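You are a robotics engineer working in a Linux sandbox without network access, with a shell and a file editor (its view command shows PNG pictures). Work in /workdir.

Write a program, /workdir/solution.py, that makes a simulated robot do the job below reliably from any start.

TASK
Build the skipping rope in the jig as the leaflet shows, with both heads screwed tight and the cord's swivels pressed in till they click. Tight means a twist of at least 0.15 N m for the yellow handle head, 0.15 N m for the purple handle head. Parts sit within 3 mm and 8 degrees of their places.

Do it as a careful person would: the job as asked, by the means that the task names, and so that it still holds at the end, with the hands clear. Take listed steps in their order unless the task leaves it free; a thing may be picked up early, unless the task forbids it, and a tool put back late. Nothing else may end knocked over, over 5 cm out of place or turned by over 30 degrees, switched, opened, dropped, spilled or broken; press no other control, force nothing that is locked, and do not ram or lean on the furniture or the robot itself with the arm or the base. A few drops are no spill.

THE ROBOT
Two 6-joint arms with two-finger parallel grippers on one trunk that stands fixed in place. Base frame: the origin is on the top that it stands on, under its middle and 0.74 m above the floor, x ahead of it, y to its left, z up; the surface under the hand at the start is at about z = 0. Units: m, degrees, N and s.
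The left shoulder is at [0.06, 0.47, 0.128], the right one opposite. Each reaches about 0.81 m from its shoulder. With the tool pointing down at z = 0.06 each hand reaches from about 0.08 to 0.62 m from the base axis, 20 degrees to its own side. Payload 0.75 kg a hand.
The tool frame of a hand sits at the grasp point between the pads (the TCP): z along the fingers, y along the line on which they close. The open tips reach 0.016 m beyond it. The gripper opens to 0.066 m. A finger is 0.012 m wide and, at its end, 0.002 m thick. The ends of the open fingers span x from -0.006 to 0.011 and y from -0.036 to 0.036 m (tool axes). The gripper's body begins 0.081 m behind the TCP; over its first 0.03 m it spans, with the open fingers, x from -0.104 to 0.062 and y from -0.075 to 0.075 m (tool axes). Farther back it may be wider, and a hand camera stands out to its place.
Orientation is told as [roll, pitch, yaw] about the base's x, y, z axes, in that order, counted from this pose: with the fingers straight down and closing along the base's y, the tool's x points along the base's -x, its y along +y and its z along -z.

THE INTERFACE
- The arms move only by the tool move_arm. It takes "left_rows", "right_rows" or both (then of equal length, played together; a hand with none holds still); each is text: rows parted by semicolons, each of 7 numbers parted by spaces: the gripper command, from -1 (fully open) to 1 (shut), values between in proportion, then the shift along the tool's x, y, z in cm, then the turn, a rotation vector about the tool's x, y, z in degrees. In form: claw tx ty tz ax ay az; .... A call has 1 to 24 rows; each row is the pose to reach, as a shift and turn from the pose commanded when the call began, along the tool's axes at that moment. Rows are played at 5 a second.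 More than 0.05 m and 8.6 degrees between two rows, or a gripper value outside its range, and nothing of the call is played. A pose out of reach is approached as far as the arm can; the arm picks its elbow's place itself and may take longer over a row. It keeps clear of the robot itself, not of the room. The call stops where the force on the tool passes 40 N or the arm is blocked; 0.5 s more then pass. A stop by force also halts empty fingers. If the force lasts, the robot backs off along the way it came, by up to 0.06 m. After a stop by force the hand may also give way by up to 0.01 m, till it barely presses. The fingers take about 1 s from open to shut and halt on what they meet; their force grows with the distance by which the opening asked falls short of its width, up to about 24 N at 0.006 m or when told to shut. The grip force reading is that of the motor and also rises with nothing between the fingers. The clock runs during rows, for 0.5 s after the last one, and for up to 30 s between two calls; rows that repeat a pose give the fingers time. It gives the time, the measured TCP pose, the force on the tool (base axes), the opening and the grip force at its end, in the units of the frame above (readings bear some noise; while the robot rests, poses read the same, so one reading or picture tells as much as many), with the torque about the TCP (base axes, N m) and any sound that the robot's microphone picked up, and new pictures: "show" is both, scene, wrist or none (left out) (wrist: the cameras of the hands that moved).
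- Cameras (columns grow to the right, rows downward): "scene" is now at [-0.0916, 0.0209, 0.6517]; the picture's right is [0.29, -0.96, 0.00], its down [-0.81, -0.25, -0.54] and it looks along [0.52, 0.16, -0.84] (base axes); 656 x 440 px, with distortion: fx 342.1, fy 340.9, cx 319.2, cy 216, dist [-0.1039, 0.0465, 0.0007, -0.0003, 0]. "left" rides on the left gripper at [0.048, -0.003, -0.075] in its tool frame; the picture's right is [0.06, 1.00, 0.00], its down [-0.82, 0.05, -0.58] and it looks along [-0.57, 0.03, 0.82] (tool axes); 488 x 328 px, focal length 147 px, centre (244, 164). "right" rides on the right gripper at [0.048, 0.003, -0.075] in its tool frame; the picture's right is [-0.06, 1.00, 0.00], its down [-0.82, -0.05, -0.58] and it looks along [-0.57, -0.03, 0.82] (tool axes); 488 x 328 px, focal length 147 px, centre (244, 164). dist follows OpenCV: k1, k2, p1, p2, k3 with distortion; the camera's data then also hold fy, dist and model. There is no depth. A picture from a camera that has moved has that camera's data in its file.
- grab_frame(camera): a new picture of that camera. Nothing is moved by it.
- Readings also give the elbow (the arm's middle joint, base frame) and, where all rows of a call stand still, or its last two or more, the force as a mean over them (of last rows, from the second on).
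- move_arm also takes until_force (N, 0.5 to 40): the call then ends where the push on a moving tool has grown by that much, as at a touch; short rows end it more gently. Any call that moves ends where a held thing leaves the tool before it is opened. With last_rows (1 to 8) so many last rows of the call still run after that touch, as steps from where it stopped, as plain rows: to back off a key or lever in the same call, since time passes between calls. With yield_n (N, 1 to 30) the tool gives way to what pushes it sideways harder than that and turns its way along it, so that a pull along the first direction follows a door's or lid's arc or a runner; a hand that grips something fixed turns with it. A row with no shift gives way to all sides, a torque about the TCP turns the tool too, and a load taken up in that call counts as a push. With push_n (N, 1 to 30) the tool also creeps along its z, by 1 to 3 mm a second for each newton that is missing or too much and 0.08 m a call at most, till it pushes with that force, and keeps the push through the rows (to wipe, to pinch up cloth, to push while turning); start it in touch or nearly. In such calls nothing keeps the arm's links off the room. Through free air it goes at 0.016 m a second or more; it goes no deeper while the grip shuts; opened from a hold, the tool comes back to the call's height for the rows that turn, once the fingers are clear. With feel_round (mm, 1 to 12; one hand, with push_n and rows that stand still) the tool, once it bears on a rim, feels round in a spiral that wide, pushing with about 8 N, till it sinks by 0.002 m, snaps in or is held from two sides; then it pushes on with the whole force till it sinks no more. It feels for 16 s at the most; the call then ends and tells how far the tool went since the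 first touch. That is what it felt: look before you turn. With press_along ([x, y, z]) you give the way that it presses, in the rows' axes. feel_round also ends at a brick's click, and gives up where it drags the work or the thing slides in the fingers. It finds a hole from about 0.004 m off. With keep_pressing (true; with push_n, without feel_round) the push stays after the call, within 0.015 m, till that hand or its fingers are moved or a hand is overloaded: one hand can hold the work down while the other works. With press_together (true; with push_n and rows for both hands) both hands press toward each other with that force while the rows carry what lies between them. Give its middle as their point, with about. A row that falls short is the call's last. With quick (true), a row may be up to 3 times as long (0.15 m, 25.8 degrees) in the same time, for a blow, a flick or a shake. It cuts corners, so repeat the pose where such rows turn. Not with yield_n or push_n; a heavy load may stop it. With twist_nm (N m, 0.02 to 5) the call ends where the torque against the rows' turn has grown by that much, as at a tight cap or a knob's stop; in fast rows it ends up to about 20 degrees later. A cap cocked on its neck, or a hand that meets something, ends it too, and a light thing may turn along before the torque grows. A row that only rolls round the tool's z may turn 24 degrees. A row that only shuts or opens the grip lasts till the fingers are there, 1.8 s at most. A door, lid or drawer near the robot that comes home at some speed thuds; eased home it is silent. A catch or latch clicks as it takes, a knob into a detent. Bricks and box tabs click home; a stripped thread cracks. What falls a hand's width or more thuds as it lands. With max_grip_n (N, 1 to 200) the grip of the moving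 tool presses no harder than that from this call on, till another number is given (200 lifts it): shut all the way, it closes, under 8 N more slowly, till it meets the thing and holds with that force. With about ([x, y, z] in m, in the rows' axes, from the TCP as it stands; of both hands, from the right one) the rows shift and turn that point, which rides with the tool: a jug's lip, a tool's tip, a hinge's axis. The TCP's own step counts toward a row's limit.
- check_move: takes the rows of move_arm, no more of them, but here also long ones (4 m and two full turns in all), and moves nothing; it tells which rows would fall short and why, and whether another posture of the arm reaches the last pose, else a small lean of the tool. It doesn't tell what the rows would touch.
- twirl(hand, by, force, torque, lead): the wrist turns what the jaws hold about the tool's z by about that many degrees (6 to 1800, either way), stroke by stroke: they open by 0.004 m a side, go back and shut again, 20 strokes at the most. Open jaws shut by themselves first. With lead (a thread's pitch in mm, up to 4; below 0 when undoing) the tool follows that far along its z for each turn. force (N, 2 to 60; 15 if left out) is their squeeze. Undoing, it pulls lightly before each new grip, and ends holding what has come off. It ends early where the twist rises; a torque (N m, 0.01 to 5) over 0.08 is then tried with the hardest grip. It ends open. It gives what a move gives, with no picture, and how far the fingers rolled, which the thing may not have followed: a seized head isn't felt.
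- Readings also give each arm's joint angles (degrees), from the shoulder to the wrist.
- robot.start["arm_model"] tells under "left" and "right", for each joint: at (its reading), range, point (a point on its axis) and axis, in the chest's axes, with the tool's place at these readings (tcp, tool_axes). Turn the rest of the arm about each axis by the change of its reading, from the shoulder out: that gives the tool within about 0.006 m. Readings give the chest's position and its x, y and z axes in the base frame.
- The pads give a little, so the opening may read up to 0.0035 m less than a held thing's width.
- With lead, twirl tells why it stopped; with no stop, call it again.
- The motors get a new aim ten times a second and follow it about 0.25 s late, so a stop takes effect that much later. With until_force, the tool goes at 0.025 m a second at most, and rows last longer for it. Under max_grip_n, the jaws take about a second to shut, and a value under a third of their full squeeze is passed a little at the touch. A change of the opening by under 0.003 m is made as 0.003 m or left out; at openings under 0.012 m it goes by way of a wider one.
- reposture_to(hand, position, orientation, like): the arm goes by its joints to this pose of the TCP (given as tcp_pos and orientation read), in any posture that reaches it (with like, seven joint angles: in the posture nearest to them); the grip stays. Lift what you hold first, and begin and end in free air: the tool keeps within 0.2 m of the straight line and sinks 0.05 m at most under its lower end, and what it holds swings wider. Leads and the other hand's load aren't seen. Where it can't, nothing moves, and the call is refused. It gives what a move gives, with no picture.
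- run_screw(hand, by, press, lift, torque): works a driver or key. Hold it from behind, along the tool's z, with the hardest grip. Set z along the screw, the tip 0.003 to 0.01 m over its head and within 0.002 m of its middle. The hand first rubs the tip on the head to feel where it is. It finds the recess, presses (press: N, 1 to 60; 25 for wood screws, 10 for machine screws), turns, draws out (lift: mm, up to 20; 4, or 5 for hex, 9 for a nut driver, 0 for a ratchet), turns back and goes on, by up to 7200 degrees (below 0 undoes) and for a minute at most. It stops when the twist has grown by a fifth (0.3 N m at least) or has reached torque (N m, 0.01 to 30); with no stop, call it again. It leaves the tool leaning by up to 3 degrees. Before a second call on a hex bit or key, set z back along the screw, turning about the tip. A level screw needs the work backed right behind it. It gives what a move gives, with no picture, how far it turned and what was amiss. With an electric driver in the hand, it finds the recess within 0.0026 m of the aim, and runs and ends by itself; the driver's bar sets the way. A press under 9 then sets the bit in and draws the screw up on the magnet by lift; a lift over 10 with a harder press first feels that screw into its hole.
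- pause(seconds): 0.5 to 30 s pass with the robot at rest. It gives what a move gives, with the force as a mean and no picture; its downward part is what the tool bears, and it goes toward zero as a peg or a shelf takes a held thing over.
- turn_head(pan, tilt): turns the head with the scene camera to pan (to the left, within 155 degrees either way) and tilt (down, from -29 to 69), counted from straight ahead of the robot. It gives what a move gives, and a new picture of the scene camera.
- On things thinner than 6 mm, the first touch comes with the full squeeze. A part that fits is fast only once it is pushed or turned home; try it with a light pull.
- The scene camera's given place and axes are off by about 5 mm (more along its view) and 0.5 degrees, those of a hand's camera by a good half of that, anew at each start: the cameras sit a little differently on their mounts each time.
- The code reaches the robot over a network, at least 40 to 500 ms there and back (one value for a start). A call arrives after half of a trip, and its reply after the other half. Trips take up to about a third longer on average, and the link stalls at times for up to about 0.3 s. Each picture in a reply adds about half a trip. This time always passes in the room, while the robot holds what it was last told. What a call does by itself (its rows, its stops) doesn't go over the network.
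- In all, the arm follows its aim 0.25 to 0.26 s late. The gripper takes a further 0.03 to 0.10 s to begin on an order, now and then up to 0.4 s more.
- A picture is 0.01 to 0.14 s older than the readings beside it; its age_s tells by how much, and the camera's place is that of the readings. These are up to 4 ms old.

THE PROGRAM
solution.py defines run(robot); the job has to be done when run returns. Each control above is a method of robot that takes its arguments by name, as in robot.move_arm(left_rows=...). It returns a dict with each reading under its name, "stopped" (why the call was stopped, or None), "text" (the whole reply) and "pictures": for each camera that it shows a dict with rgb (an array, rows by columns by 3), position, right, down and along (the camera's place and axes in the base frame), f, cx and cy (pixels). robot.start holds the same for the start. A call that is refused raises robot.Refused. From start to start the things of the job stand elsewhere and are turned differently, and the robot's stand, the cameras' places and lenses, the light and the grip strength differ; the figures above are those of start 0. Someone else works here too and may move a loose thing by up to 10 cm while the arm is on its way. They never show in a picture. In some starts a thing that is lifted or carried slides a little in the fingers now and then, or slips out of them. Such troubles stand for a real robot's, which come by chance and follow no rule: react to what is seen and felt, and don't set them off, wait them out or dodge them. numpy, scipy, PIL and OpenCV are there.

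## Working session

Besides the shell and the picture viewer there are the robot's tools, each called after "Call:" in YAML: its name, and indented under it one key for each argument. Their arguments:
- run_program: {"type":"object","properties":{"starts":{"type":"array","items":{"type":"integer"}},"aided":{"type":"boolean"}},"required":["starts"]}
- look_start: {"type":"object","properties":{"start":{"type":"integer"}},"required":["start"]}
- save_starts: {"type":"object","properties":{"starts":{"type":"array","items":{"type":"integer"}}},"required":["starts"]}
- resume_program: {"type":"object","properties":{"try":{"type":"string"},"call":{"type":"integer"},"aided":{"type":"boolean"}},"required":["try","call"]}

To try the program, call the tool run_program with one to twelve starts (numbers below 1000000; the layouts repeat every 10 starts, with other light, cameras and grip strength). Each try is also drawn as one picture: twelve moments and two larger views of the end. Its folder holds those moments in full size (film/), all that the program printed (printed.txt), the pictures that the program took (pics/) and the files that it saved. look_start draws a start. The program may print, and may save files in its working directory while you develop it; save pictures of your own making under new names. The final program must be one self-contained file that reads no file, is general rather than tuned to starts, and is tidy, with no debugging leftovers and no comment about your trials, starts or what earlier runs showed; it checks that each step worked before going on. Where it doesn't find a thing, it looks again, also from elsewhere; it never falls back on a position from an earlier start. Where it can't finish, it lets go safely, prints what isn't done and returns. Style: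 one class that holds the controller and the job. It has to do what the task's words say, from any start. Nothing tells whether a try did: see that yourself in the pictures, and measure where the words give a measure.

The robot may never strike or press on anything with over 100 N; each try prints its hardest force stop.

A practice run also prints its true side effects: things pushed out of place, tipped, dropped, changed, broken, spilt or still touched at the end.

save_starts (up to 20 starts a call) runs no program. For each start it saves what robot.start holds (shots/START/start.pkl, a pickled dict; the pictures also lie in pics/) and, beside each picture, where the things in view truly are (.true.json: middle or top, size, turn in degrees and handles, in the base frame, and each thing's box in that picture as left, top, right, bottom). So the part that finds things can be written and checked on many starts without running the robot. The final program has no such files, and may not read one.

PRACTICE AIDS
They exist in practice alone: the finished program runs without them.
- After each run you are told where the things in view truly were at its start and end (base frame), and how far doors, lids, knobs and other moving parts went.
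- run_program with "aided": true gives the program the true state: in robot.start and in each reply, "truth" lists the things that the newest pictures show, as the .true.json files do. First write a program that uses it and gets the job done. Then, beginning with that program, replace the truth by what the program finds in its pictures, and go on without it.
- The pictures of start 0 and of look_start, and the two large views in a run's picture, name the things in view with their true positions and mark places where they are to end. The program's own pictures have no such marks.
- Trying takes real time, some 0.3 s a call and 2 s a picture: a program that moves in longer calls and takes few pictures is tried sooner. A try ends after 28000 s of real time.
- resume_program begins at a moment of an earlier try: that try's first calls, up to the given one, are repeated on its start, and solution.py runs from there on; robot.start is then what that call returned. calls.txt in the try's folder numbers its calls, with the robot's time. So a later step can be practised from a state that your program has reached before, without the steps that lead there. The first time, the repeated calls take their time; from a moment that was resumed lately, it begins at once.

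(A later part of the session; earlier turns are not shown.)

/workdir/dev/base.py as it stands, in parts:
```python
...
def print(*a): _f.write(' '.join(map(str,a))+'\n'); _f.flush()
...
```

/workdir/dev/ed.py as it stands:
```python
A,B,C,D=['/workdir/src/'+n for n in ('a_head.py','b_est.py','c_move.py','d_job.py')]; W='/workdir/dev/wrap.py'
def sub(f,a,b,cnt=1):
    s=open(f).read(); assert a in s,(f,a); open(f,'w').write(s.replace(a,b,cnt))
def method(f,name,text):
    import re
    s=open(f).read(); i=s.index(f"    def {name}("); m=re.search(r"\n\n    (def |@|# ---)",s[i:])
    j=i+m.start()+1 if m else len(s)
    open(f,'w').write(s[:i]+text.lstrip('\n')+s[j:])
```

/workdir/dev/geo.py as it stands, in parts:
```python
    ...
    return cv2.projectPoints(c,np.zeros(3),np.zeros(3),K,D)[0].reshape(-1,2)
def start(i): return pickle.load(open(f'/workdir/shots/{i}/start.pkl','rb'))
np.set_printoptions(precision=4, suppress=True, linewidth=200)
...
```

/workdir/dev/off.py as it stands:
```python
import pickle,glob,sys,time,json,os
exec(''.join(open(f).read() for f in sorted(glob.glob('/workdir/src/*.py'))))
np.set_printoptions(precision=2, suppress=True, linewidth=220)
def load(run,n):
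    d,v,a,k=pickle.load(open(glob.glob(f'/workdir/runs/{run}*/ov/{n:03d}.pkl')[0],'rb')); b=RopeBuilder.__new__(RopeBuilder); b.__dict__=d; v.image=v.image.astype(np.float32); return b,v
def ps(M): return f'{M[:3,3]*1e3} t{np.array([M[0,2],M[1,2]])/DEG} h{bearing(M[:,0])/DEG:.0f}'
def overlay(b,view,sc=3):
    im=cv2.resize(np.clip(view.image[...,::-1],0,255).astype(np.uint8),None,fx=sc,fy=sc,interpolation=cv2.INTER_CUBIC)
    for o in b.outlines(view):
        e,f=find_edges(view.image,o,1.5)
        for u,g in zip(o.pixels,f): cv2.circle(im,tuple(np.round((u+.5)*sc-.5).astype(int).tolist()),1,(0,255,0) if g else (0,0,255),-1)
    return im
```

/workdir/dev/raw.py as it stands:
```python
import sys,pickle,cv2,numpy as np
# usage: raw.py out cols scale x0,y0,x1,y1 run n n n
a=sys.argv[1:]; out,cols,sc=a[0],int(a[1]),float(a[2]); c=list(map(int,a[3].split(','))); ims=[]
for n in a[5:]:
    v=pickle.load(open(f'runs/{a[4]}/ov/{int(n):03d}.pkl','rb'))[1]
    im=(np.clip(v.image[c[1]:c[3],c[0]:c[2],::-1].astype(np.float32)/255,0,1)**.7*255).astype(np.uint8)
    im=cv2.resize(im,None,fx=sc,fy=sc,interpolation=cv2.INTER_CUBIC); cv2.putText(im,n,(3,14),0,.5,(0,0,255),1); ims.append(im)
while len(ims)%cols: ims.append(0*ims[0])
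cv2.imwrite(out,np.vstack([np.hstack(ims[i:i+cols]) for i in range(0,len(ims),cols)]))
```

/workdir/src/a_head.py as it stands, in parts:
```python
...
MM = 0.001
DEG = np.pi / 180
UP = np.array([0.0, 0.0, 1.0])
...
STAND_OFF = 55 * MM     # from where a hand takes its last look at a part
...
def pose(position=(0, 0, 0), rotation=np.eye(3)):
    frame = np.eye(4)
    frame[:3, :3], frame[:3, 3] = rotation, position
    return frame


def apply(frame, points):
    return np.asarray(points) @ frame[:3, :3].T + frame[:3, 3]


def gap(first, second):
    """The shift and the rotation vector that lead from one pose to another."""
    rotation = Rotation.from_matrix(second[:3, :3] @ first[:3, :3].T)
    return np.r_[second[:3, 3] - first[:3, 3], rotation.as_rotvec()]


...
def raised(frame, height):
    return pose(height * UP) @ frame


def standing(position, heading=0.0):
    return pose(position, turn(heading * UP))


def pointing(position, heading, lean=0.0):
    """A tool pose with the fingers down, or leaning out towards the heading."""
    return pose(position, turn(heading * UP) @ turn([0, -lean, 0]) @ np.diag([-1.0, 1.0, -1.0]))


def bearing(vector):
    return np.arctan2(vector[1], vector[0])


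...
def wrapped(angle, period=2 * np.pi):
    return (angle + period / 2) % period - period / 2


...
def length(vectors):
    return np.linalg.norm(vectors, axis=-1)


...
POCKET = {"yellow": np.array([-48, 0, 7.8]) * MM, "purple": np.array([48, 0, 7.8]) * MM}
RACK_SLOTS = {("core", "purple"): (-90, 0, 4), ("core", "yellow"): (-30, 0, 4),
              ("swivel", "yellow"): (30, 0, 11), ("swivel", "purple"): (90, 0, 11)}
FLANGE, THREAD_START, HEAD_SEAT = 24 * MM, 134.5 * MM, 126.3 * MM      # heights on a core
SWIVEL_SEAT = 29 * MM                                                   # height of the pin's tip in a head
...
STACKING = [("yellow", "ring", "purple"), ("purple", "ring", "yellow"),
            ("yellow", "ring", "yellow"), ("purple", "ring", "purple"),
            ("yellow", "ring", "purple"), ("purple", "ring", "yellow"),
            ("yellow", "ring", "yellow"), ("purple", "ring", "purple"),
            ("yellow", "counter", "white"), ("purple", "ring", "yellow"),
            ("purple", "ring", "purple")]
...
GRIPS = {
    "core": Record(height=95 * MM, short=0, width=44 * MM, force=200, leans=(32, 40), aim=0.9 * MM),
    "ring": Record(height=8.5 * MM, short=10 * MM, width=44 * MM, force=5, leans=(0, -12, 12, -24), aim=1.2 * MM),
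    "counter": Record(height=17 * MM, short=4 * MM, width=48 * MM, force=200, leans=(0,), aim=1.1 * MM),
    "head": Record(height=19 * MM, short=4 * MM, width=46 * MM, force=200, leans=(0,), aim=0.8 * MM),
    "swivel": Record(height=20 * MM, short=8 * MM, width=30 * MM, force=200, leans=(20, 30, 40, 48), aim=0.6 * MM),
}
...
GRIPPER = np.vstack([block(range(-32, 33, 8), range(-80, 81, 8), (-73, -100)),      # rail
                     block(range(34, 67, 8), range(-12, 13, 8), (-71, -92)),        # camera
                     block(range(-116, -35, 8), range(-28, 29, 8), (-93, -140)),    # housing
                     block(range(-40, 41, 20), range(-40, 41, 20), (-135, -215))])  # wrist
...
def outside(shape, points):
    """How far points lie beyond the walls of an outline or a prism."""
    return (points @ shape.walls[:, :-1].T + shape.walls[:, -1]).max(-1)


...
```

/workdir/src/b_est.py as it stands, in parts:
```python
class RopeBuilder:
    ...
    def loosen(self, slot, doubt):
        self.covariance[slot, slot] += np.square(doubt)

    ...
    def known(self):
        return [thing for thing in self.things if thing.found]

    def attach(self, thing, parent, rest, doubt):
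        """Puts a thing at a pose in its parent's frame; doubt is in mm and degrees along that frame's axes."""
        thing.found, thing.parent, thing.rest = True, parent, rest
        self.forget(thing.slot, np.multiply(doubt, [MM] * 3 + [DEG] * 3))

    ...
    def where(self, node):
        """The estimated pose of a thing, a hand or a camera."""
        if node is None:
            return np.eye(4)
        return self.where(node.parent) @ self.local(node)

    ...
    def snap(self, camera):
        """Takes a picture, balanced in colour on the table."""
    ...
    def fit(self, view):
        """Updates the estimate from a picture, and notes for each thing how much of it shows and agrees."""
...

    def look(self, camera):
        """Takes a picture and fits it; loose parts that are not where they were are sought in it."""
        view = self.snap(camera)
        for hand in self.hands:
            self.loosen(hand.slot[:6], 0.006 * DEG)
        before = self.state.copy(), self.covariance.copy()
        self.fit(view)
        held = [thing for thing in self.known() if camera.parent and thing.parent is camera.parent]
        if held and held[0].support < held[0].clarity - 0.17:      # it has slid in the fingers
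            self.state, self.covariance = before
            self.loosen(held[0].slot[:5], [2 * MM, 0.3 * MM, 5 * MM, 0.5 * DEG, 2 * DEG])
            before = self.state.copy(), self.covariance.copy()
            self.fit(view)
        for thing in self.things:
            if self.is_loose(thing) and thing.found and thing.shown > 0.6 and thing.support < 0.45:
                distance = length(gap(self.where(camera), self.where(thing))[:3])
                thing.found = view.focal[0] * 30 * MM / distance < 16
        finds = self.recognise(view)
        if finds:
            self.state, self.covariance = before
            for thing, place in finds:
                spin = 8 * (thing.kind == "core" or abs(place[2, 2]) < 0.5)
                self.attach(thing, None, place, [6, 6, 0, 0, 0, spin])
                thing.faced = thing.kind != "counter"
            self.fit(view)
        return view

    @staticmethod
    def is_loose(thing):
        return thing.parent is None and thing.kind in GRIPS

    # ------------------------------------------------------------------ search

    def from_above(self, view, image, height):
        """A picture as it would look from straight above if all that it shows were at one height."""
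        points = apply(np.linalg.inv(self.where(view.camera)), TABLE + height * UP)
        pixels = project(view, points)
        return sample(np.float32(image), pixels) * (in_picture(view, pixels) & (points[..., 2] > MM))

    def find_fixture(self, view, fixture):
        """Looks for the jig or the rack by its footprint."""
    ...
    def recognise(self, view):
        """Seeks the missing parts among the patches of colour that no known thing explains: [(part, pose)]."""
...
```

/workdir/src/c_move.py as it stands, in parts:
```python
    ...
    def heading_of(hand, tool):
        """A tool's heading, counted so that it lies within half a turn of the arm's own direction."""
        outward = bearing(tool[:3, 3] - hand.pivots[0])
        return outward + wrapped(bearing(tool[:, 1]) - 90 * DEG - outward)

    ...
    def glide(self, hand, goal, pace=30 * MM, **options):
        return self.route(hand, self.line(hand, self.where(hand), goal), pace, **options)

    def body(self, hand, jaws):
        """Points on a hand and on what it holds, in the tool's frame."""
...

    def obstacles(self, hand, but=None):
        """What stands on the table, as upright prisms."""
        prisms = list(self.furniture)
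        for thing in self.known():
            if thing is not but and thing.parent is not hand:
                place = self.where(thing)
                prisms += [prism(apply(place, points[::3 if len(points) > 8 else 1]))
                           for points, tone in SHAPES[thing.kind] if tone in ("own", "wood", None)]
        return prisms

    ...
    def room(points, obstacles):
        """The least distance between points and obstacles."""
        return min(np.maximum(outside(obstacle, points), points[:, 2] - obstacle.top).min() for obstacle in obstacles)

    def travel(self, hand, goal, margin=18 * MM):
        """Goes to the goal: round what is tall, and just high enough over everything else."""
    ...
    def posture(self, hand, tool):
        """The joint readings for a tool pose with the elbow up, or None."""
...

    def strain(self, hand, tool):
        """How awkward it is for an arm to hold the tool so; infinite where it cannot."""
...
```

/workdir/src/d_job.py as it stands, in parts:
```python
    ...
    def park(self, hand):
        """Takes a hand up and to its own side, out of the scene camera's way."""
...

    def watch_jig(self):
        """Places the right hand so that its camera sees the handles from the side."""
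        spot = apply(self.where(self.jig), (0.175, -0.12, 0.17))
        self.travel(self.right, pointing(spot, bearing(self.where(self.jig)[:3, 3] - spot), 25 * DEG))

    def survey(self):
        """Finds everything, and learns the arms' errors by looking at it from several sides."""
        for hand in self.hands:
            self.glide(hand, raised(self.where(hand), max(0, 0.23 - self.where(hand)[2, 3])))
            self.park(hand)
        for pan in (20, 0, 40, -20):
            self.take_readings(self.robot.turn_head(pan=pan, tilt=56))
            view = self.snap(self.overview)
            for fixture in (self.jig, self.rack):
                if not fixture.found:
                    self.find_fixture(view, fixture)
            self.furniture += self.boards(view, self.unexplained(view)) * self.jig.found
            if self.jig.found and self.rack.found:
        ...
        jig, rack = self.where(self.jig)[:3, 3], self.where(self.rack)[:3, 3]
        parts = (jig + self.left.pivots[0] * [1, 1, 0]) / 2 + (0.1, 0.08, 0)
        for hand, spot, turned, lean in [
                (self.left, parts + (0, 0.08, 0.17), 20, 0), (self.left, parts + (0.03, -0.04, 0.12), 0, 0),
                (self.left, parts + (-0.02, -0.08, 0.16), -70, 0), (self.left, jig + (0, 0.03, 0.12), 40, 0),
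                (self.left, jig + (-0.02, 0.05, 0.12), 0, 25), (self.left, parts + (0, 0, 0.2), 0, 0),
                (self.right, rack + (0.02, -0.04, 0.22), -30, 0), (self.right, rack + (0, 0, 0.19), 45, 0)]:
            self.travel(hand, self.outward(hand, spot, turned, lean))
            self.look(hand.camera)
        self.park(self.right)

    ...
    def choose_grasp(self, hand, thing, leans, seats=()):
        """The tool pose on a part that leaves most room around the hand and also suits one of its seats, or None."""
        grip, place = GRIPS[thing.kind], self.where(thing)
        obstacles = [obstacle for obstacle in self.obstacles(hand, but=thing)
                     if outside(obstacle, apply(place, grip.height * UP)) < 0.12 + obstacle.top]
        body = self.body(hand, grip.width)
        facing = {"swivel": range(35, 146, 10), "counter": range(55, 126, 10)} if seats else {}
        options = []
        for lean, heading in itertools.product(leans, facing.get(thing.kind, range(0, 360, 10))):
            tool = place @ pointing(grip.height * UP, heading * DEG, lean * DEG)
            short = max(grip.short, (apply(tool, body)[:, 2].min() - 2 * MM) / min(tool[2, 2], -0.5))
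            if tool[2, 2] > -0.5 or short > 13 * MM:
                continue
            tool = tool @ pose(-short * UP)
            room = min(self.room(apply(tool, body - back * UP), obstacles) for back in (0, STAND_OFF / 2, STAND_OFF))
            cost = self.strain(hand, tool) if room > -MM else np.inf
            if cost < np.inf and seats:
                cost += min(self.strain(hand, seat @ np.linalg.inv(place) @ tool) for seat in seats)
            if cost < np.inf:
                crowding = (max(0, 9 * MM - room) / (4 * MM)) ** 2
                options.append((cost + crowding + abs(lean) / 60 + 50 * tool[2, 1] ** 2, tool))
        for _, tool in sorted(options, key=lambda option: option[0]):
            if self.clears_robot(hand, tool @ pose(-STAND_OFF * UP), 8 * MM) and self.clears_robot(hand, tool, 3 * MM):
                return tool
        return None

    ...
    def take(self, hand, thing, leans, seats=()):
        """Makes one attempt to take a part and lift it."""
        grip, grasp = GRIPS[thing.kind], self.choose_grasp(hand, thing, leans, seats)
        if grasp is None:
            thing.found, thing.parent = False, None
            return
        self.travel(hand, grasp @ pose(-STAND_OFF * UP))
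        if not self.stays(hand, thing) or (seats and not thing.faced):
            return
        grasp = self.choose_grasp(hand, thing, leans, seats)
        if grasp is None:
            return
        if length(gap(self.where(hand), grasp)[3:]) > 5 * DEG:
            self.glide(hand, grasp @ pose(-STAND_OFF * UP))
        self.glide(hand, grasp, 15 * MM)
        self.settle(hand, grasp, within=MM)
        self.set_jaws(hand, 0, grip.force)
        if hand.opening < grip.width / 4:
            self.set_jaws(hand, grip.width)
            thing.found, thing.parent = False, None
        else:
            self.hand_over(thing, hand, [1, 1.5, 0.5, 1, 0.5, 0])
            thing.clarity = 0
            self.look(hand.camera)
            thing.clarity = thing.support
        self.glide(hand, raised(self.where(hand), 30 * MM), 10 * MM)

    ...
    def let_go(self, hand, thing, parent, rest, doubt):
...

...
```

Call:
run_program:
  starts: [23,24]
  aided: true

```text
start 23: the program crashed; ended at 554 s after 351 calls; force stops 0; side effects: nr swivel yellow is still touched; picture: runs/018_start23/film.png
truly, at the start (base frame, m): yellow handle core middle [0.289, -0.131, 0.072], turned -94.0 degrees; purple handle core middle [0.294, -0.071, 0.072], turned -94.0 degrees; purple foam ring middle [0.283, 0.486, 0.009], turned -87.0 degrees; yellow foam ring middle [0.361, 0.574, 0.009], turned -87.0 degrees; purple foam ring middle [0.234, 0.233, 0.009], turned -109.0 degrees; yellow foam ring middle [0.276, 0.305, 0.009], turned -66.0 degrees; yellow foam ring middle [0.356, 0.361, 0.009], turned -98.0 degrees; purple foam ring middle [0.238, 0.376, 0.009], turned -76.0 degrees; yellow foam ring middle [0.19, 0.574, 0.009], turned -84.0 degrees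; purple foam ring middle [0.339, 0.294, 0.009], turned -101.0 degrees; yellow foam ring middle [0.384, 0.466, 0.009], turned -56.0 degrees; purple foam ring middle [0.326, 0.428, 0.009], turned -57.0 degrees; skip counter middle [0.446, 0.398, 0.017], turned -61.0 degrees; yellow handle head middle [0.455, 0.221, 0.019], turned -115.0 degrees; yellow swivel middle [0.285, -0.191, 0.026], turned -94.0 degrees; purple handle head middle [0.451, 0.506, 0.019], turned -64.0 degrees
truly, at the end (base frame, m): yellow handle core middle [0.338, 0.188, 0.076], turned -2.0 degrees; purple handle core middle [0.338, 0.092, 0.076], turned -91.0 degrees; purple foam ring middle [0.283, 0.486, 0.009], turned -87.0 degrees; yellow foam ring middle [0.361, 0.574, 0.009], turned -87.0 degrees; yellow foam ring middle [0.356, 0.361, 0.009], turned -98.0 degrees; yellow foam ring middle [0.19, 0.574, 0.009], turned -84.0 degrees; yellow foam ring middle [0.384, 0.466, 0.009], turned -56.0 degrees; purple foam ring middle [0.326, 0.428, 0.009], turned -57.0 degrees; skip counter middle [0.446, 0.398, 0.017], turned -61.0 degrees; yellow handle head middle [0.338, 0.188, 0.153], turned 21.0 degrees; yellow swivel middle [0.286, -0.192, 0.026], turned -96.0 degrees; purple handle head middle [0.338, 0.092, 0.153], turned -108.0 degrees; purple swivel middle [0.282, -0.247, 0.026], turned -94.0 degrees; parts block middle [0.288, -0.157, 0.01], turned -94.0 degrees; new rope cord middle [0.449, -0.147, 0.003]; blue score bar middle [0.253, -0.405, 0.013], turned -90.0 degrees
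Traceback (most recent call last):
  File "solution.py", line 1317, in run
    b.press_swivel(c); sw=b.swivels[c]; h=sw.parent; st(b,h,'entered'); b.mark('in')
    ~~~~~~~~~~~~~~^^^
  File "solution.py", line 1214, in press_swivel
    self.fetch(hand, swivel, [mouth()])
    ~~~~~~~~~~^^^^^^^^^^^^^^^^^^^^^^^^^
  File "solution.py", line 1087, in fetch
    self.take(hand, thing, grip.leans, seats)
    ~~~~~~~~~^^^^^^^^^^^^^^^^^^^^^^^^^^^^^^^^
  File "solution.py", line 1072, in take
    self.glide(hand, raised(self.where(hand), 30 * MM), 10 * MM)
    ~~~~~~~~~~^^^^^^^^^^^^^^^^^^^^^^^^^^^^^^^^^^^^^^^^^^^^^^^^^^
  File "solution.py", line 825, in glide
    return self.route(hand, self.line(hand, self.where(hand), goal), pace, **options)
           ~~~~~~~~~~^^^^^^^^^^^^^^^^^^^^^^^^^^^^^^^^^^^^^^^^^^^^^^^^^^^^^^^^^^^^^^^^
  File "solution.py", line 814, in route
    raise RuntimeError(f"the {hand.name} hand cannot reach {tool[:3, 3].round(3)}")
RuntimeError: the left hand cannot reach [ 0.3 -0.2  0.1]

start 24: the program crashed; ended at 498 s after 381 calls; force stops 0; side effects: nr block is still touched; nr swivel yellow is still touched; picture: runs/018_start24/film.png
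truly, at the start (base frame, m): yellow handle core middle [0.317, -0.108, 0.072], turned -78.0 degrees; purple handle core middle [0.305, -0.049, 0.072], turned -78.0 degrees; purple foam ring middle [0.313, 0.483, 0.009], turned -117.0 degrees; yellow foam ring middle [0.242, 0.524, 0.009], turned -69.0 degrees; purple foam ring middle [0.282, 0.194, 0.009], turned -127.0 degrees; yellow foam ring middle [0.422, 0.245, 0.009], turned -95.0 degrees; yellow foam ring middle [0.353, 0.39, 0.009], turned -111.0 degrees; purple foam ring middle [0.29, 0.286, 0.009], turned -111.0 degrees; yellow foam ring middle [0.386, 0.558, 0.009], turned -63.0 degrees; purple foam ring middle [0.363, 0.311, 0.009], turned -73.0 degrees; yellow foam ring middle [0.471, 0.496, 0.009], turned -114.0 degrees; purple foam ring middle [0.233, 0.323, 0.009], turned -115.0 degrees; skip counter middle [0.468, 0.436, 0.017], turned -99.0 degrees; yellow handle head middle [0.531, 0.184, 0.019], turned -57.0 degrees; yellow swivel middle [0.329, -0.167, 0.026], turned -78.0 degrees; purple handle head middle [0.443, 0.337, 0.019], turned -62.0 degrees
truly, at the end (base frame, m): yellow handle core middle [0.338, 0.188, 0.076], turned -1.0 degrees; purple handle core middle [0.338, 0.092, 0.076], turned -91.0 degrees; purple foam ring middle [0.313, 0.483, 0.009], turned -117.0 degrees; yellow foam ring middle [0.242, 0.524, 0.009], turned -69.0 degrees; yellow foam ring middle [0.422, 0.245, 0.009], turned -95.0 degrees; yellow foam ring middle [0.353, 0.39, 0.009], turned -111.0 degrees; yellow foam ring middle [0.386, 0.558, 0.009], turned -63.0 degrees; yellow foam ring middle [0.471, 0.496, 0.009], turned -114.0 degrees; skip counter middle [0.468, 0.436, 0.017], turned -99.0 degrees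; yellow handle head middle [0.338, 0.188, 0.153], turned 76.0 degrees; yellow swivel middle [0.33, -0.166, 0.026], turned -85.0 degrees; purple handle head middle [0.338, 0.092, 0.153], turned 93.0 degrees; parts block middle [0.323, -0.132, 0.01], turned -78.0 degrees; new rope cord middle [0.475, -0.081, 0.003]; blue score bar middle [0.253, -0.405, 0.013], turned -90.0 degrees; red goal middle [0.253, -0.47, 0.017], turned -90.0 degrees
Traceback (most recent call last):
  File "solution.py", line 1317, in run
    b.press_swivel(c); sw=b.swivels[c]; h=sw.parent; st(b,h,'entered'); b.mark('in')
    ~~~~~~~~~~~~~~^^^
  File "solution.py", line 1214, in press_swivel
    self.fetch(hand, swivel, [mouth()])
    ~~~~~~~~~~^^^^^^^^^^^^^^^^^^^^^^^^^
  File "solution.py", line 1087, in fetch
    self.take(hand, thing, grip.leans, seats)
    ~~~~~~~~~^^^^^^^^^^^^^^^^^^^^^^^^^^^^^^^^
  File "solution.py", line 1072, in take
    self.glide(hand, raised(self.where(hand), 30 * MM), 10 * MM)
    ~~~~~~~~~~^^^^^^^^^^^^^^^^^^^^^^^^^^^^^^^^^^^^^^^^^^^^^^^^^^
  File "solution.py", line 825, in glide
    return self.route(hand, self.line(hand, self.where(hand), goal), pace, **options)
           ~~~~~~~~~~^^^^^^^^^^^^^^^^^^^^^^^^^^^^^^^^^^^^^^^^^^^^^^^^^^^^^^^^^^^^^^^^
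  File "solution.py", line 814, in route
    raise RuntimeError(f"the {hand.name} hand cannot reach {tool[:3, 3].round(3)}")
RuntimeError: the left hand cannot reach [ 0.3 -0.2  0.1]
```

```bash
cd /workdir; sed -n '/MARK cores/,/MARK head y/p' runs/018_start23/out.txt | grep -v -E "veto|right|core|^open" | grep -v -E "^look [0-9]+ [a-z]+$" | cut -c1-130; echo; sed -n '/MARK head p/,$p' runs/018_start24/out.txt | cut -c1-130; grep -h tighten runs/018_start24/out.txt | cut -c1-120; n=$(ls runs/018_start24/ov | grep pkl | tail -2 | cut -c1-3); python3 dev/raw.py v/b.png 2 3 150,60,340,200 018_start24 $n
```

```text
settle 2 calls err [-0.4 0.4 -1.2] [-0.1 0.1 -0.2]
look 156 left HELD 0.9 [-0.6 -0.2 22.4] t[-0.2 0.2] h160
look 161 left HELD 0.7 [-0.4 -0.2 22.6] t[-0.1 0.3] h160
look 161 left HELD 0.8 [-1.2 -0.3 24.7] t[-1.1 0.2] h160
settle 0 calls err [ 0.1 0.2 -0.3] [0.1 0.1 0.1]
look 164 left HELD 0.8 [-0.7 -0.3 23.2] t[0.5 0.2] h160
settle 2 calls err [ 0.5 -0.2 -0.1] [-0. -0.1 0.1]
look 168 left HELD 0.8 [-0.7 -0.3 23. ] t[0.8 0.1] h160
settle 4 calls err [-0.2 -0.4 -1.4] [-0.2 -0. 0.1]
look 174 left HELD 0.8 [-0.8 -0.3 23. ] t[0.9 0.1] h160
settle 3 calls err [-0. 0.4 -1.4] [0.2 0.1 0.1]
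look 179 left HELD 0.8 [-0.8 -0.2 22.9] t[1.2 0.1] h160
settle 5 calls err [ 0.5 -0.3 -1.2] [-0. -0. 0.1]
hovering yellow head [0.2 0. 4.8] at [339.8 192.1 149.8]
TRUE yellow handle head [0.336, 0.188, 0.169] 20.0 1 [0.149, 0.188]
dip 8.8 sunk 6.6 in 10 [0.6 1.5 4.3]
dip 3.0 sunk 0.2 in 5 [-0.1 0.3 4.2]
entered 201 j6 -159.9 aim -159.9 [341.4 192.3 163.2] [-0.1 0.3 4.2] [0.08, 0.03, 0.05] 0.0308
head [ 0. 0.1 132. ] t[-0.1 -0.1] h-0 0.7586206896551724
TRUE yellow handle head [0.338, 0.188, 0.159] yaw 61.0 tilt 0 [0.14, 0.178]
settle 3 calls err [-0.4 0.1 0.2] [-0.1 0.1 0.7]
stroke 209 j6 -159.6 aim -160.0 [340.1 193.2 166.4] [ 1.4 -2.3 0.9] [-0.06, -0.14, 0.06] 0.0308
head [ 0. 0. 129.6] t[-0.2 0.1] h0 0.7906976744186046
TRUE yellow handle head [0.338, 0.188, 0.157] yaw 103.0 tilt 0 [0.138, 0.176]
settle 3 calls err [-0.4 -0.2 1.3] [-0.4 0.1 0.7]
stroke 217 j6 -159.6 aim -160.0 [340. 193. 167.4] [ 0.2 -0.9 0.5] [-0.08, -0.07, 0.03] 0.0304
head [ 0. 0.1 127.3] t[-0.1 0.3] h0 0.7564102564102564
TRUE yellow handle head [0.338, 0.188, 0.154] yaw 146.0 tilt 0 [0.135, 0.173]
settle 1 calls err [0.4 0. 2.1] [-0.2 -0.5 0.1]
> 223 357.3 move_arm left {'twist_nm': 0.12} [0.3349, 0.1884, 0.1719] F[0.9, 0.4, 0.5] M[-0.02, 0.04, -0.21] w0.0294 g33.0 ['stopp
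stroke 223 j6 39.4 aim 39.4 [339.6 192.5 167.9] [0.9 0.4 0.5] [-0.02, 0.04, -0.21] 0.0294
tighten 224 j6 39.3 aim 38.4 [339.6 192.4 167.9] [-0.8 0.2 -0.4] [0.04, 0.05, -0.15] 0.0294
tighten 225 j6 38.7 aim 37.4 [339.6 192.4 167.8] [ 0.9 -0.7 0.2] [0.05, 0.04, 0.0] 0.0294
tighten 226 j6 38.0 aim 36.4 [339.6 192.5 167.7] [ 0.1 -0.9 -0.7] [0.03, 0.03, 0.03] 0.0294
tighten 227 j6 37.1 aim 35.4 [339.5 192.5 167.6] [0.5 0.1 1.1] [0.01, 0.02, -0.01] 0.0294
tighten 228 j6 36.3 aim 34.4 [339.5 192.6 167.5] [ 0.6 -0.3 0. ] [0.05, 0.03, 0.01] 0.0294
tighten 229 j6 35.2 aim 33.4 [339.5 192.6 167.4] [-1.3 0.5 0.2] [-0.02, -0.03, -0.02] 0.0294
tighten 230 j6 34.2 aim 32.4 [339.5 192.5 167.5] [-0.5 0.6 -0.1] [-0.06, -0.04, 0.07] 0.0294
tighten 231 j6 33.9 aim 31.4 [339.6 192.4 167.6] [ 0.1 0.7 -0.9] [-0.01, 0.03, 0.11] 0.0294
tighten 232 j6 33.4 aim 30.4 [339.7 192.4 167.6] [-0.9 0.1 0.2] [-0.07, 0.01, 0.24] 0.0294
tighten 233 j6 32.5 aim 29.4 [339.8 192.4 167.7] [-0.6 1.4 -0.7] [-0.05, -0.02, 0.18] 0.0294
tighten 234 j6 31.6 aim 28.4 [339.8 192.4 167.7] [-0.1 0.8 0.6] [-0.02, -0.02, 0.23] 0.0294
tighten 235 j6 30.7 aim 27.4 [339.8 192.4 167.7] [-1.2 0.8 -0.1] [0.03, -0.01, 0.24] 0.0294
released 236 j6 32.1 aim 30.7 [339.7 192.3 167.7] [ 0.6 -1.5 0.6] [0.0, 0.05, -0.01] 0.0465
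head [ 0.1 -0. 126.3] t[ 0.2 -0.1] h0
TRUE yellow handle head [0.338, 0.188, 0.153] yaw 21.0 tilt 0 [0.134, 0.172]
MARK head yellow 238

MARK head purple 366
look 374 left
settle 2 calls err [ 0.2 0.8 -0. ] [ 0.3 -0. -0.3]
look 381 left HELD 0.7 [10. -0.3 25.4] t[-28.3 0.4] h-141
tighten 237 j6 37.1 aim 36.1 [341.3 192.5 165.1] [ 0.9 -0.1 1.1] [0.04, 0.06, -0.14] 0.0309
tighten 238 j6 36.4 aim 35.1 [341.3 192.5 165. ] [ 0.4 -0.9 1.3] [0.03, 0.06, -0.02] 0.0309
tighten 239 j6 35.7 aim 34.1 [341.2 192.6 165. ] [ 0.4 -1. -0.6] [0.01, -0.02, 0.02] 0.0309
tighten 240 j6 34.9 aim 33.1 [341.2 192.6 164.9] [ 0.6 0. -0.1] [0.05, 0.01, 0.01] 0.0309
tighten 241 j6 33.9 aim 32.1 [341.2 192.6 164.8] [-0.4 0.8 0.2] [-0.02, 0.0, -0.04] 0.0309
tighten 242 j6 32.7 aim 31.1 [341.3 192.7 164.9] [ 0.7 0. -0.5] [-0.06, -0.03, 0.0] 0.0309
tighten 243 j6 32.3 aim 30.1 [341.3 192.7 164.9] [-0.7 0.1 -0.8] [-0.06, -0.02, 0.11] 0.0309
tighten 244 j6 31.7 aim 29.1 [341.4 192.7 164.9] [-0.3 -1.3 0.5] [-0.06, 0.02, 0.12] 0.0309
tighten 245 j6 31.1 aim 28.1 [341.4 192.7 164.9] [ 0.2 -1. 0.4] [-0.03, 0.03, 0.2] 0.0309
tighten 246 j6 29.9 aim 27.1 [341.5 192.7 164.9] [-0.3 -0.3 -0.2] [-0.07, 0.02, 0.23] 0.0309
tighten 247 j6 28.9 aim 26.1 [341.5 192.8 164.9] [ 0.9 -1.6 -0.1] [-0.04, -0.01, 0.21] 0.0309
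tighten 248 j6 27.9 aim 25.1 [341.5 192.8 164.9] [ 1.2 -1.3 -0.1] [-0.03, 0.01, 0.24] 0.0309
tighten 352 j6 33.8 aim 32.9 [342.5 96.5 167.5] [ 0.8 -0.3 1.4] [0.19, 0.1, -0.06] 0.0303
tighten 353 j6 33.1 aim 31.9 [342.8 96.8 167.1] [-1.3 1.4 -0.1] [-0.07, -0.05, -0.02] 0.03
tighten 354 j6 32.4 aim 30.9 [342.9 96.9 167.1] [-0.8 1.8 0.6] [-0.07, -0.04, 0.03] 0.03
tighten 355 j6 31.4 aim 29.9 [343. 97. 167.1] [ 0.2 -1.7 -0.1] [-0.05, 0.01, -0.01] 0.03
tighten 356 j6 30.7 aim 28.9 [342.8 96.9 167. ] [0.6 0.1 0.2] [-0.07, 0.06, 0.03] 0.03
tighten 357 j6 29.6 aim 27.9 [342.6 96.7 167. ] [-0.4 -0.6 -0.3] [-0.14, -0.02, 0.01] 0.03
tighten 358 j6 29.1 aim 26.9 [342.6 96.7 167.1] [-0.4 -0.5 0.3] [-0.12, -0.03, 0.07] 0.03
tighten 359 j6 28.7 aim 25.9 [342.5 96.7 167.1] [ 1.5 -1.7 -0.1] [-0.09, 0.0, 0.17] 0.03
tighten 360 j6 27.7 aim 24.9 [342.5 96.7 167.1] [-0.7 0. -0.4] [-0.13, -0.01, 0.19] 0.03
tighten 361 j6 26.9 aim 23.9 [342.5 96.6 167.1] [-0.6 -0.2 0. ] [-0.08, -0.02, 0.18] 0.03
tighten 362 j6 26.0 aim 22.9 [342.5 96.6 167.1] [ 0.1 -0.7 -0.5] [-0.08, 0.0, 0.21] 0.03
tighten 363 j6 25.4 aim 21.9 [342.5 96.6 167.1] [-1.3 -0.4 -0.3] [-0.11, 0.02, 0.25] 0.03
```

View /workdir/v/b.png

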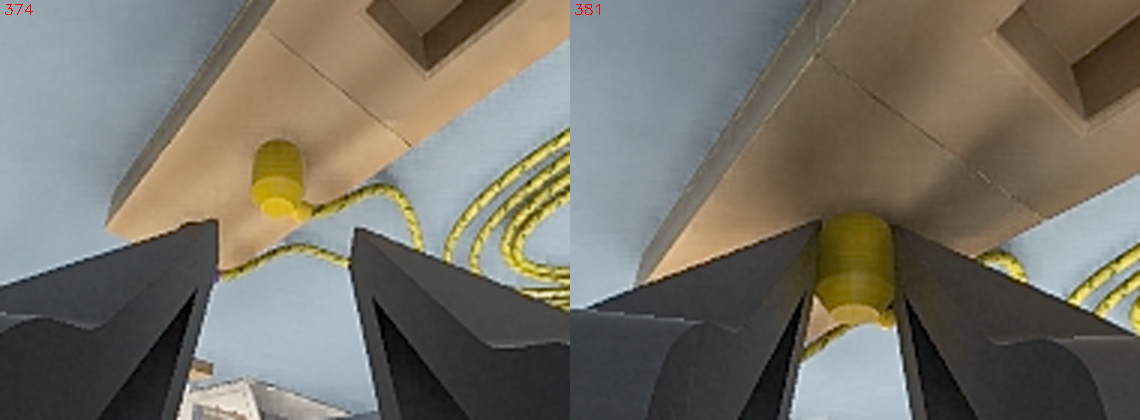

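```bash
cd /workdir && cat dev/t3.py | head -8 | cut -c1-200; python3 - <<'EOF'
import pickle
L=pickle.load(open('/workdir/dev/lay.pkl','rb')); print(type(L), str(L[0] if not isinstance(L,dict) else list(L.items())[0])[:700])
EOF
```

```text
exec(open('/workdir/dev/off.py').read())
class Fake:
    def __init__(s,st): s.start=st
    def grab_frame(s,camera): return s.start
ims=[]
for cam in ('scene','left'):
  k=0
  for i in range(20):
<class 'dict'> (0, (array([[ 6.123234e-17,  1.000000e+00,  0.000000e+00,  3.400000e-01],
       [-1.000000e+00,  6.123234e-17,  0.000000e+00,  1.420000e-01],
       [ 0.000000e+00,  0.000000e+00,  1.000000e+00,  0.000000e+00],
       [ 0.000000e+00,  0.000000e+00,  0.000000e+00,  1.000000e+00]]), array([[ 0.54463904,  0.83867057,  0.        ,  0.186     ],
       [-0.83867057,  0.54463904,  0.        , -0.102     ],
       [ 0.        ,  0.        ,  1.        ,  0.        ],
       [ 0.        ,  0.        ,  0.        ,  1.        ]])))
```

```bash
cd /workdir && python3 - <<'EOF'
exec(open('/workdir/dev/ed.py').read())
method(B,'look','''
    def look(self, camera):
        """Takes a picture and fits it; loose parts that are not where they were are sought in it."""
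        view = self.snap(camera)
        for hand in self.hands:
            self.loosen(hand.slot[:6], 0.006 * DEG)
        before = self.state.copy(), self.covariance.copy()
        self.fit(view)
        held = camera.parent and self.held(camera.parent)
        if held and held.support < 0.75:
            before = self.allow_for_slide(view, held, before)
        for thing in self.known():
            if self.is_loose(thing) and thing.shown > 0.6 and thing.support < 0.45:
                distance = length(gap(self.where(camera), self.where(thing))[:3])
                thing.found = view.focal[0] * 30 * MM / distance < 16
        finds = self.recognise(view)
        if finds:
            self.state, self.covariance = before
            for thing, place in finds:
                spin = 8 * (thing.kind == "core" or abs(place[2, 2]) < 0.5)
                self.attach(thing, None, place, [6, 6, 0, 0, 0, spin])
                thing.faced = thing.kind != "counter"
            self.fit(view)
        return view

    def allow_for_slide(self, view, thing, before):
        """Fits again as if a held part had slid, and keeps that if it agrees better; returns the prior that holds."""
        support = thing.support
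        self.state, self.covariance = before[0].copy(), before[1].copy()
        self.loosen(thing.slot[:5], [2 * MM, 0.3 * MM, 5 * MM, 0.5 * DEG, 2 * DEG])
        loosened = self.state.copy(), self.covariance.copy()
        self.fit(view)
        if thing.support > support + 0.15:
            return loosened
        self.state, self.covariance = before
        self.fit(view)
        return before

    def held(self, hand):
        return next((thing for thing in self.things if thing.parent is hand), None)
''')
sub(D,'''            thing.clarity = 0
            self.look(hand.camera)
            thing.clarity = thing.support
''','''            self.look(hand.camera)
''')
sub(D,'''            cost = self.strain(hand, tool) if room > -MM else np.inf
''','''            cost = max(self.strain(hand, raised(tool, lift)) for lift in (0, STAND_OFF)) if room > -MM else np.inf
''')
sub(D,'''(0.175, -0.12, 0.17))
        self.travel(self.right, pointing(spot, bearing(self.where(self.jig)[:3, 3] - spot), 25 * DEG))
''','''(0.16, -0.11, 0.19))
        if length(self.where(self.right)[:3, 3] - spot) > 20 * MM:
            self.travel(self.right, pointing(spot, bearing(self.where(self.jig)[:3, 3] - spot), 50 * DEG))
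''')
EOF
cat > dev/dry.py <<'EOF'
exec(open('/workdir/dev/off.py').read())
LAY=pickle.load(open('/workdir/dev/lay.pkl','rb'))
class Fake:
    def __init__(s,st): s.start=st
    def check_move(s,**k): return {'text':''}
class Dry(RopeBuilder):
    def __init__(s,i):
        super().__init__(Fake(pickle.load(open(f'/workdir/shots/{i}/start.pkl','rb'))))
        s.attach(s.jig,None,LAY[i][0],[0]*6); s.attach(s.rack,None,LAY[i][1],[0]*6); seen={}
        for j in (i,i+10):
            for f in glob.glob(f'/workdir/shots/{j}/pics/*.true.json'):
                T=json.load(open(f)); T=T['things'] if isinstance(T,dict) else T
                for t in T:
                    if all(length(np.subtract(t['centre'],c))>.01 for c in seen): seen[tuple(t['centre'])]=t
        for t in s.things:
            if (t.kind,t.colour) in RACK_SLOTS: s.attach(t,s.rack,pose(np.multiply(RACK_SLOTS[t.kind,t.colour],MM)),[0]*6)
            elif t.kind in GRIPS:
                for c,u in list(seen.items()):
                    if t.kind in u['name'] and (t.colour in u['name'] or t.kind=='counter'):
                        s.attach(t,None,standing(np.multiply(c,[1,1,0]),u['yaw']*DEG),[0]*6); del seen[c]; break
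        s.least=1; s.worst=0; s.lim=9
        for h in s.hands: s.glide(h,raised(s.where(h),max(0,.23-s.where(h)[2,3]))); s.park(h)
    def follow(s,h,track,**k):
        obs=s.obstacles(h); body=np.vstack([GRIPPER])
        for q in track:
            h.joints=h.aim=q; s.least=min(s.least,s.room(apply(s.where(h),body),obs),apply(s.where(h),body)[:,2].min())
            s.lim=min(s.lim,np.min([q-h.limits[:,0],h.limits[:,1]-q]),q[4])
        return {'stopped':None}
    def play(s,h,aims,**k):
        h.joints=h.aim=aims[-1]; h.opening=h.jaws or .016; return {'stopped':None}
    def look(s,c):
        for t in s.things: t.support=t.shown=1
    def read_display(s,*a): pass
    def settle(s,h,goal,*a,**k): s.glide(h,goal)
    def dip(s,h,d,f): s.glide(h,raised(s.where(h),-d)); return d
    def clears_robot(s,h,tool,m): return length((apply(tool,GRIPPER)-h.pivots[0])[:,:2]).min()>.072+m
    def choose_grasp(s,h,t,*a):
        g=super().choose_grasp(h,t,*a); s.g=None if g is None else f'{h.name[0]} lean{np.arccos(-g[2,2])/DEG:.0f} turn{wrapped(s.heading_of(h,g)-bearing(g[:3,3]-h.pivots[0]))/DEG:.0f} st{s.strain(h,g):.1f} room{s.room(apply(g,s.body(h,GRIPS[t.kind].width)),s.obstacles(h,t))*1e3:.0f}'; return g
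    def do(s,name,f,*a,always=False):
        s.least,s.lim,s.g=1,9,''
        try: f(*a); e=''
        except RuntimeError as x: e=str(x)
        if e or always or s.least<.005 or s.lim<10*DEG: print('  ',name,s.g,f'least {s.least*1e3:.0f} lim {s.lim/DEG:.0f}',e)
EOF
cat > dev/t7.py <<'EOF'
exec(open('/workdir/dev/dry.py').read())
for i in map(int,sys.argv[1:]):
    b=Dry(i); print(i)
    for c in ('purple','yellow'): b.do(c,b.set_core,c)
    b.do('watch',b.watch_jig)
    for s in STACKING: b.do(s,b.stack,*s)
    for c in POCKET:
        b.do('head',b.screw_head,c); b.let_go(b.left,b.heads[c],b.cores[c],pose(HEAD_SEAT*UP),[0]*6)
    for c in POCKET:
        b.do('swivel '+c,b.press_swivel,c,always=True); b.attach(b.swivels[c],b.heads[c],pose(SWIVEL_SEAT*UP),[0]*6)
EOF
export OMP_NUM_THREADS=1 OPENBLAS_NUM_THREADS=1; time (python3 dev/t7.py 0 1 2 3 4 > /tmp/a.txt 2>&1 & python3 dev/t7.py 5 6 7 8 9 > /tmp/b.txt 2>&1; wait); cat /tmp/a.txt /tmp/b.txt
```

```text
Traceback (most recent call last):
  File "/workdir/dev/t7.py", line 3, in <module>
    b=Dry(i); print(i)
  File "<string>", line 22, in __init__
  File "<string>", line 838, in glide
  File "<string>", line 827, in route
RuntimeError: the right hand cannot reach [0.29 0.01 0.22]
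5
   yellow l lean32 turn-5 st0.4 room44 least -3 lim 17 
   ('purple', 'ring', 'yellow') l lean0 turn5 st0.3 room27 least 5 lim 29 
   ('yellow', 'ring', 'yellow') l lean0 turn2 st0.3 room31 least 5 lim 37 
   ('purple', 'ring', 'purple') l lean0 turn-2 st0.3 room32 least 5 lim 36 
   swivel yellow None least 29 lim 15 the yellow swivel is nowhere to be seen
   swivel purple r lean30 turn37 st1.5 room-1 least 50 lim 22 
6
   ('yellow', 'ring', 'purple') l lean24 turn43 st0.3 room2 least -2 lim 14 
   ('purple', 'ring', 'yellow') l lean0 turn-3 st0.3 room14 least 5 lim 15 
   ('yellow', 'ring', 'yellow') l lean0 turn36 st0.3 room10 least 5 lim 37 
   swivel yellow None least 29 lim 15 the yellow swivel is nowhere to be seen
Traceback (most recent call last):
  File "/workdir/dev/t7.py", line 10, in <module>
    b.do('swivel '+c,b.press_swivel,c,always=True); b.attach(b.swivels[c],b.heads[c],pose(SWIVEL_SEAT*UP),[0]*6)
    ~~~~^^^^^^^^^^^^^^^^^^^^^^^^^^^^^^^^^^^^^^^^^^
  File "<string>", line 41, in do
  File "<string>", line 1226, in press_swivel
  File "<string>", line 1094, in fetch
  File "<string>", line 38, in choose_grasp
  File "<string>", line 1038, in choose_grasp
  File "<string>", line 1038, in <genexpr>
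  File "<string>", line 859, in room
ValueError: min() iterable argument is empty
real	1m6.384s
user	1m6.743s
sys	0m0.136s
```

```bash
cd /workdir && cat > dev/t8.py <<'EOF'
exec(open('/workdir/dev/dry.py').read())
b=Dry(5)
for name,h,p in (('R yellow',b.right,(.338,.188,.2)),('R yellow+20',b.right,(.338,.188,.22)),('R purple',b.right,(.338,.092,.21))):
  print(name)
  for lean in (30,40,50,55,60,65,70,80):
    o=[]
    for hd in (15,25,35,45,55,65):
        t=pointing(p,hd*DEG,lean*DEG)@pose(-.011*UP); q=b.posture(h,t)
        o.append('-'*11 if q is None else f'{q[2]/DEG:3.0f},{q[3]/DEG:3.0f},{q[4]/DEG:3.0f}')
    print(' ',lean,' | '.join(o))
for i in range(10):
    R=LAY[i][1]; p=apply(R,(.03,0,.033)); out=bearing(R[:,1]); o=[]
    for lean in (30,40,50,55):
        for d in (35,45,55):
            q=b.posture(b.left,pointing(p+.03*UP,out-d*DEG,lean*DEG)@pose(-.011*UP)); o.append('  -' if q is None else f'{q[2]/DEG:3.0f}')
        o.append('|')
    print(i,LAY[i][0][:2,3],p[:2],round(out/DEG),*o)
EOF
python3 dev/t8.py
```

```text
R yellow
  30 ----------- | ----------- | ----------- | ----------- | ----------- | -----------
  40 ----------- | ----------- | ----------- | ----------- | ----------- | -----------
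  50 ----------- | ----------- | ----------- |  18,-24, 63 |  33,-15, 52 |  37, -3, 48
  55 ----------- | ----------- | ----------- |  37,-31, 49 |  45,-20, 40 |  48, -4, 36
  60 ----------- | ----------- |  33,-45, 54 |  46,-40, 41 |  53,-28, 31 |  56, -6, 26
  65 ----------- | ----------- |  42,-55, 48 |  53,-51, 35 |  59,-40, 24 |  62, -9, 17
  70 ----------- |  27,-63, 60 |  48,-65, 45 |  58,-66, 31 |  64,-60, 18 |  67,-20,  8
  80 ----------- |  39,-80, 56 |  56,-87, 43 |  66,-97, 30 |  71,-115, 18 |  74, 17,-10
R yellow+20
  30 ----------- | ----------- | ----------- | ----------- | ----------- | -----------
  40 ----------- | ----------- | ----------- | ----------- | ----------- | -----------
  50 ----------- | ----------- | ----------- | ----------- |  24,-14, 58 |  30, -3, 53
  55 ----------- | ----------- | ----------- |  30,-29, 54 |  40,-19, 44 |  43, -3, 40
  60 ----------- | ----------- |  25,-43, 58 |  42,-37, 44 |  49,-25, 35 |  52, -5, 30
  65 ----------- | ----------- |  37,-52, 51 |  50,-48, 37 |  56,-35, 26 |  59, -8, 20
  70 ----------- |  15,-59, 64 |  45,-62, 46 |  56,-61, 33 |  62,-52, 20 |  64,-14, 11
  80 ----------- |  36,-78, 57 |  54,-84, 43 |  64,-92, 30 |  70,-106, 17 |  72, 25, -7
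R purple
  30 ----------- | ----------- |  29,-16, 82 |  37,-11, 76 |  40, -5, 73 |  41,  1, 72
  40  28,-34, 84 |  44,-30, 72 |  52,-25, 63 |  58,-18, 56 |  61, -9, 52 |  61,  1, 51
  50  47,-45, 72 |  58,-43, 60 |  66,-38, 50 |  71,-30, 41 |  74,-16, 35 |  75,  3, 33
  55  53,-52, 68 |  64,-50, 56 |  72,-47, 45 |  77,-39, 34 |  80,-22, 27 |  81,  4, 24
  60  57,-59, 66 |  68,-58, 53 |  76,-57, 41 |  82,-51, 29 |  85,-34, 19 |  86,  6, 15
  65  61,-66, 64 |  72,-67, 51 |  80,-68, 39 |  86,-67, 26 |  89,-57, 14 |  90, 14,  7
  70  65,-73, 63 |  76,-76, 51 |  84,-81, 38 |  89,-86, 25 |  93,-95, 12 |  94,-45, -3
  80  70,-87, 65 |  81,-93, 53 |  89,-103, 42 |  95,-118, 31 |  98,-144, 22 |  99, -6,-19
0 [0.34 0.14] [ 0.2  -0.13] 33   -  39  50 |  27  47  58 |  32  52  65 |  34  54  67 |
1 [0.34 0.14] [ 0.16 -0.11] -39  82  82  81 |  92  92  91 | 100 101  99 | 104 104 103 |
2 [0.34 0.14] [ 0.16 -0.16] -24  61  63  64 |  73  76  77 |  82  86  87 |  86  90  91 |
3 [0.33 0.13] [ 0.28 -0.19] -3   -   -   - |  27  40  46 |  47  56  61 |  52  61  66 |
4 [0.33 0.15] [ 0.33 -0.16] 12   -   -  27 |  25  42  51 |  43  55  63 |  48  60  68 |
5 [0.33 0.14] [ 0.29 -0.18] 24   -   -   - |   -   -  29 |   -  26  46 |   -  34  51 |
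6 [0.34 0.15] [ 0.31 -0.18] -9   -  17  25 |  43  49  52 |  58  63  66 |  63  68  71 |
7 [0.35 0.14] [ 0.17 -0.17] -6  44  51  55 |  57  64  69 |  67  74  79 |  70  78  83 |
8 [0.29 0.14] [ 0.3  -0.16] 0  23  36  41 |  47  55  59 |  59  67  71 |  63  71  76 |
9 [0.34 0.14] [ 0.17 -0.14] -24  67  69  70 |  78  81  82 |  87  90  91 |  90  94  95 |
```

```bash
cd /workdir && python3 - <<'EOF'
exec(open('/workdir/dev/ed.py').read())
sub(A,'''Record(height=20 * MM, short=8 * MM, width=30 * MM, force=200, leans=(20, 30, 40, 48)''','''Record(height=22 * MM, short=10 * MM, width=30 * MM, force=200, leans=(20, 30, 40, 48, 55)''')
sub(D,'''"swivel": range(35, 146, 10)''','''"swivel": range(42, 139, 8)''')
sub(D,'''for lift in (0, STAND_OFF))''','''for lift in (0, LIFT))''')
sub(D,'''raised(self.where(hand), 30 * MM), 10 * MM)''','''raised(self.where(hand), LIFT), 10 * MM)''')
sub(A,"HOVER = ","LIFT = 25 * MM          # how far a part is first lifted straight up\nHOVER = ")
sub(D,'''                options.append((cost + crowding + abs(lean) / 60 + 50 * tool[2, 1] ** 2, tool))
''','''                askew = ((heading - 90) / 42) ** 6 * (thing.kind in facing) + 50 * tool[2, 1] ** 2
                options.append((cost + crowding + askew + abs(lean) / 60, tool))
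''')
sub(D,'''self.obstacles(hand, but=thing)
''','''self.obstacles(hand, thing, thing.parent)
''')
sub(C,"def obstacles(self, hand, but=None):","def obstacles(self, hand, *exempt):")
sub(C,"if thing is not but and thing.parent is not hand:","if thing.parent is not hand and not any(thing is other for other in exempt):")
sub(C,'''        return min(np.maximum(outside(obstacle, points), points[:, 2] - obstacle.top).min() for obstacle in obstacles)''','''        return min([np.maximum(outside(each, points), points[:, 2] - each.top).min() for each in obstacles], default=1)''')
sub(D,'''            self.glide(hand, raised(self.where(hand), max(0, 0.23 - self.where(hand)[2, 3])))
''','''            tool = self.where(hand)
            inward = 0.1 * (hand.pivots[0] - tool[:3, 3])
            self.glide(hand, pose((*inward[:2], max(0, 0.23 - tool[2, 3]))) @ tool)
''')
sub('/workdir/dev/dry.py','s.obstacles(h,t)','s.obstacles(h,t,t.parent)')
sub('/workdir/dev/dry.py','s.least<.005','s.least<.004')
EOF
export OMP_NUM_THREADS=1 OPENBLAS_NUM_THREADS=1; time (python3 dev/t7.py 0 1 2 3 4 > /tmp/a.txt 2>&1 & python3 dev/t7.py 5 6 7 8 9 > /tmp/b.txt 2>&1; wait); cat /tmp/a.txt /tmp/b.txt
```

```text
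Traceback (most recent call last):
  File "/workdir/dev/t7.py", line 3, in <module>
    b=Dry(i); print(i)
  File "<string>", line 22, in __init__
  File "<string>", line 839, in glide
  File "<string>", line 828, in route
RuntimeError: the right hand cannot reach [0.29 0.01 0.22]
5
   yellow l lean32 turn-5 st0.4 room44 least -3 lim 17 
   swivel yellow l lean48 turn47 st1.5 room34 least 16 lim 7 
   swivel purple r lean30 turn22 st1.9 room211 least 50 lim 22 the right hand cannot reach [0.38 0.09 0.22]
6
   ('yellow', 'ring', 'purple') l lean24 turn43 st0.3 room2 least -2 lim 14 
   swivel yellow l lean40 turn28 st0.9 room30 least 20 lim 13 
   swivel purple r lean30 turn-21 st1.9 room214 least 50 lim 22 the right hand cannot reach [0.39 0.08 0.22]
7
   swivel yellow l lean30 turn42 st0.8 room27 least 23 lim 15 
   swivel purple r lean30 turn-41 st1.4 room163 least 50 lim 28 the right hand cannot reach [0.4  0.07 0.22]
8
   swivel yellow l lean30 turn30 st0.8 room30 least 19 lim 12 
   swivel purple r lean30 turn-23 st1.9 room194 least 53 lim 23 the right hand cannot reach [0.33 0.09 0.22]
9
   swivel yellow l lean20 turn32 st0.5 room21 least 26 lim 15 
   swivel purple r lean30 turn-66 st1.2 room102 least 50 lim 33 the right hand cannot reach [0.39 0.07 0.22]
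real	2m29.781s
user	2m30.053s
sys	0m0.176s
```

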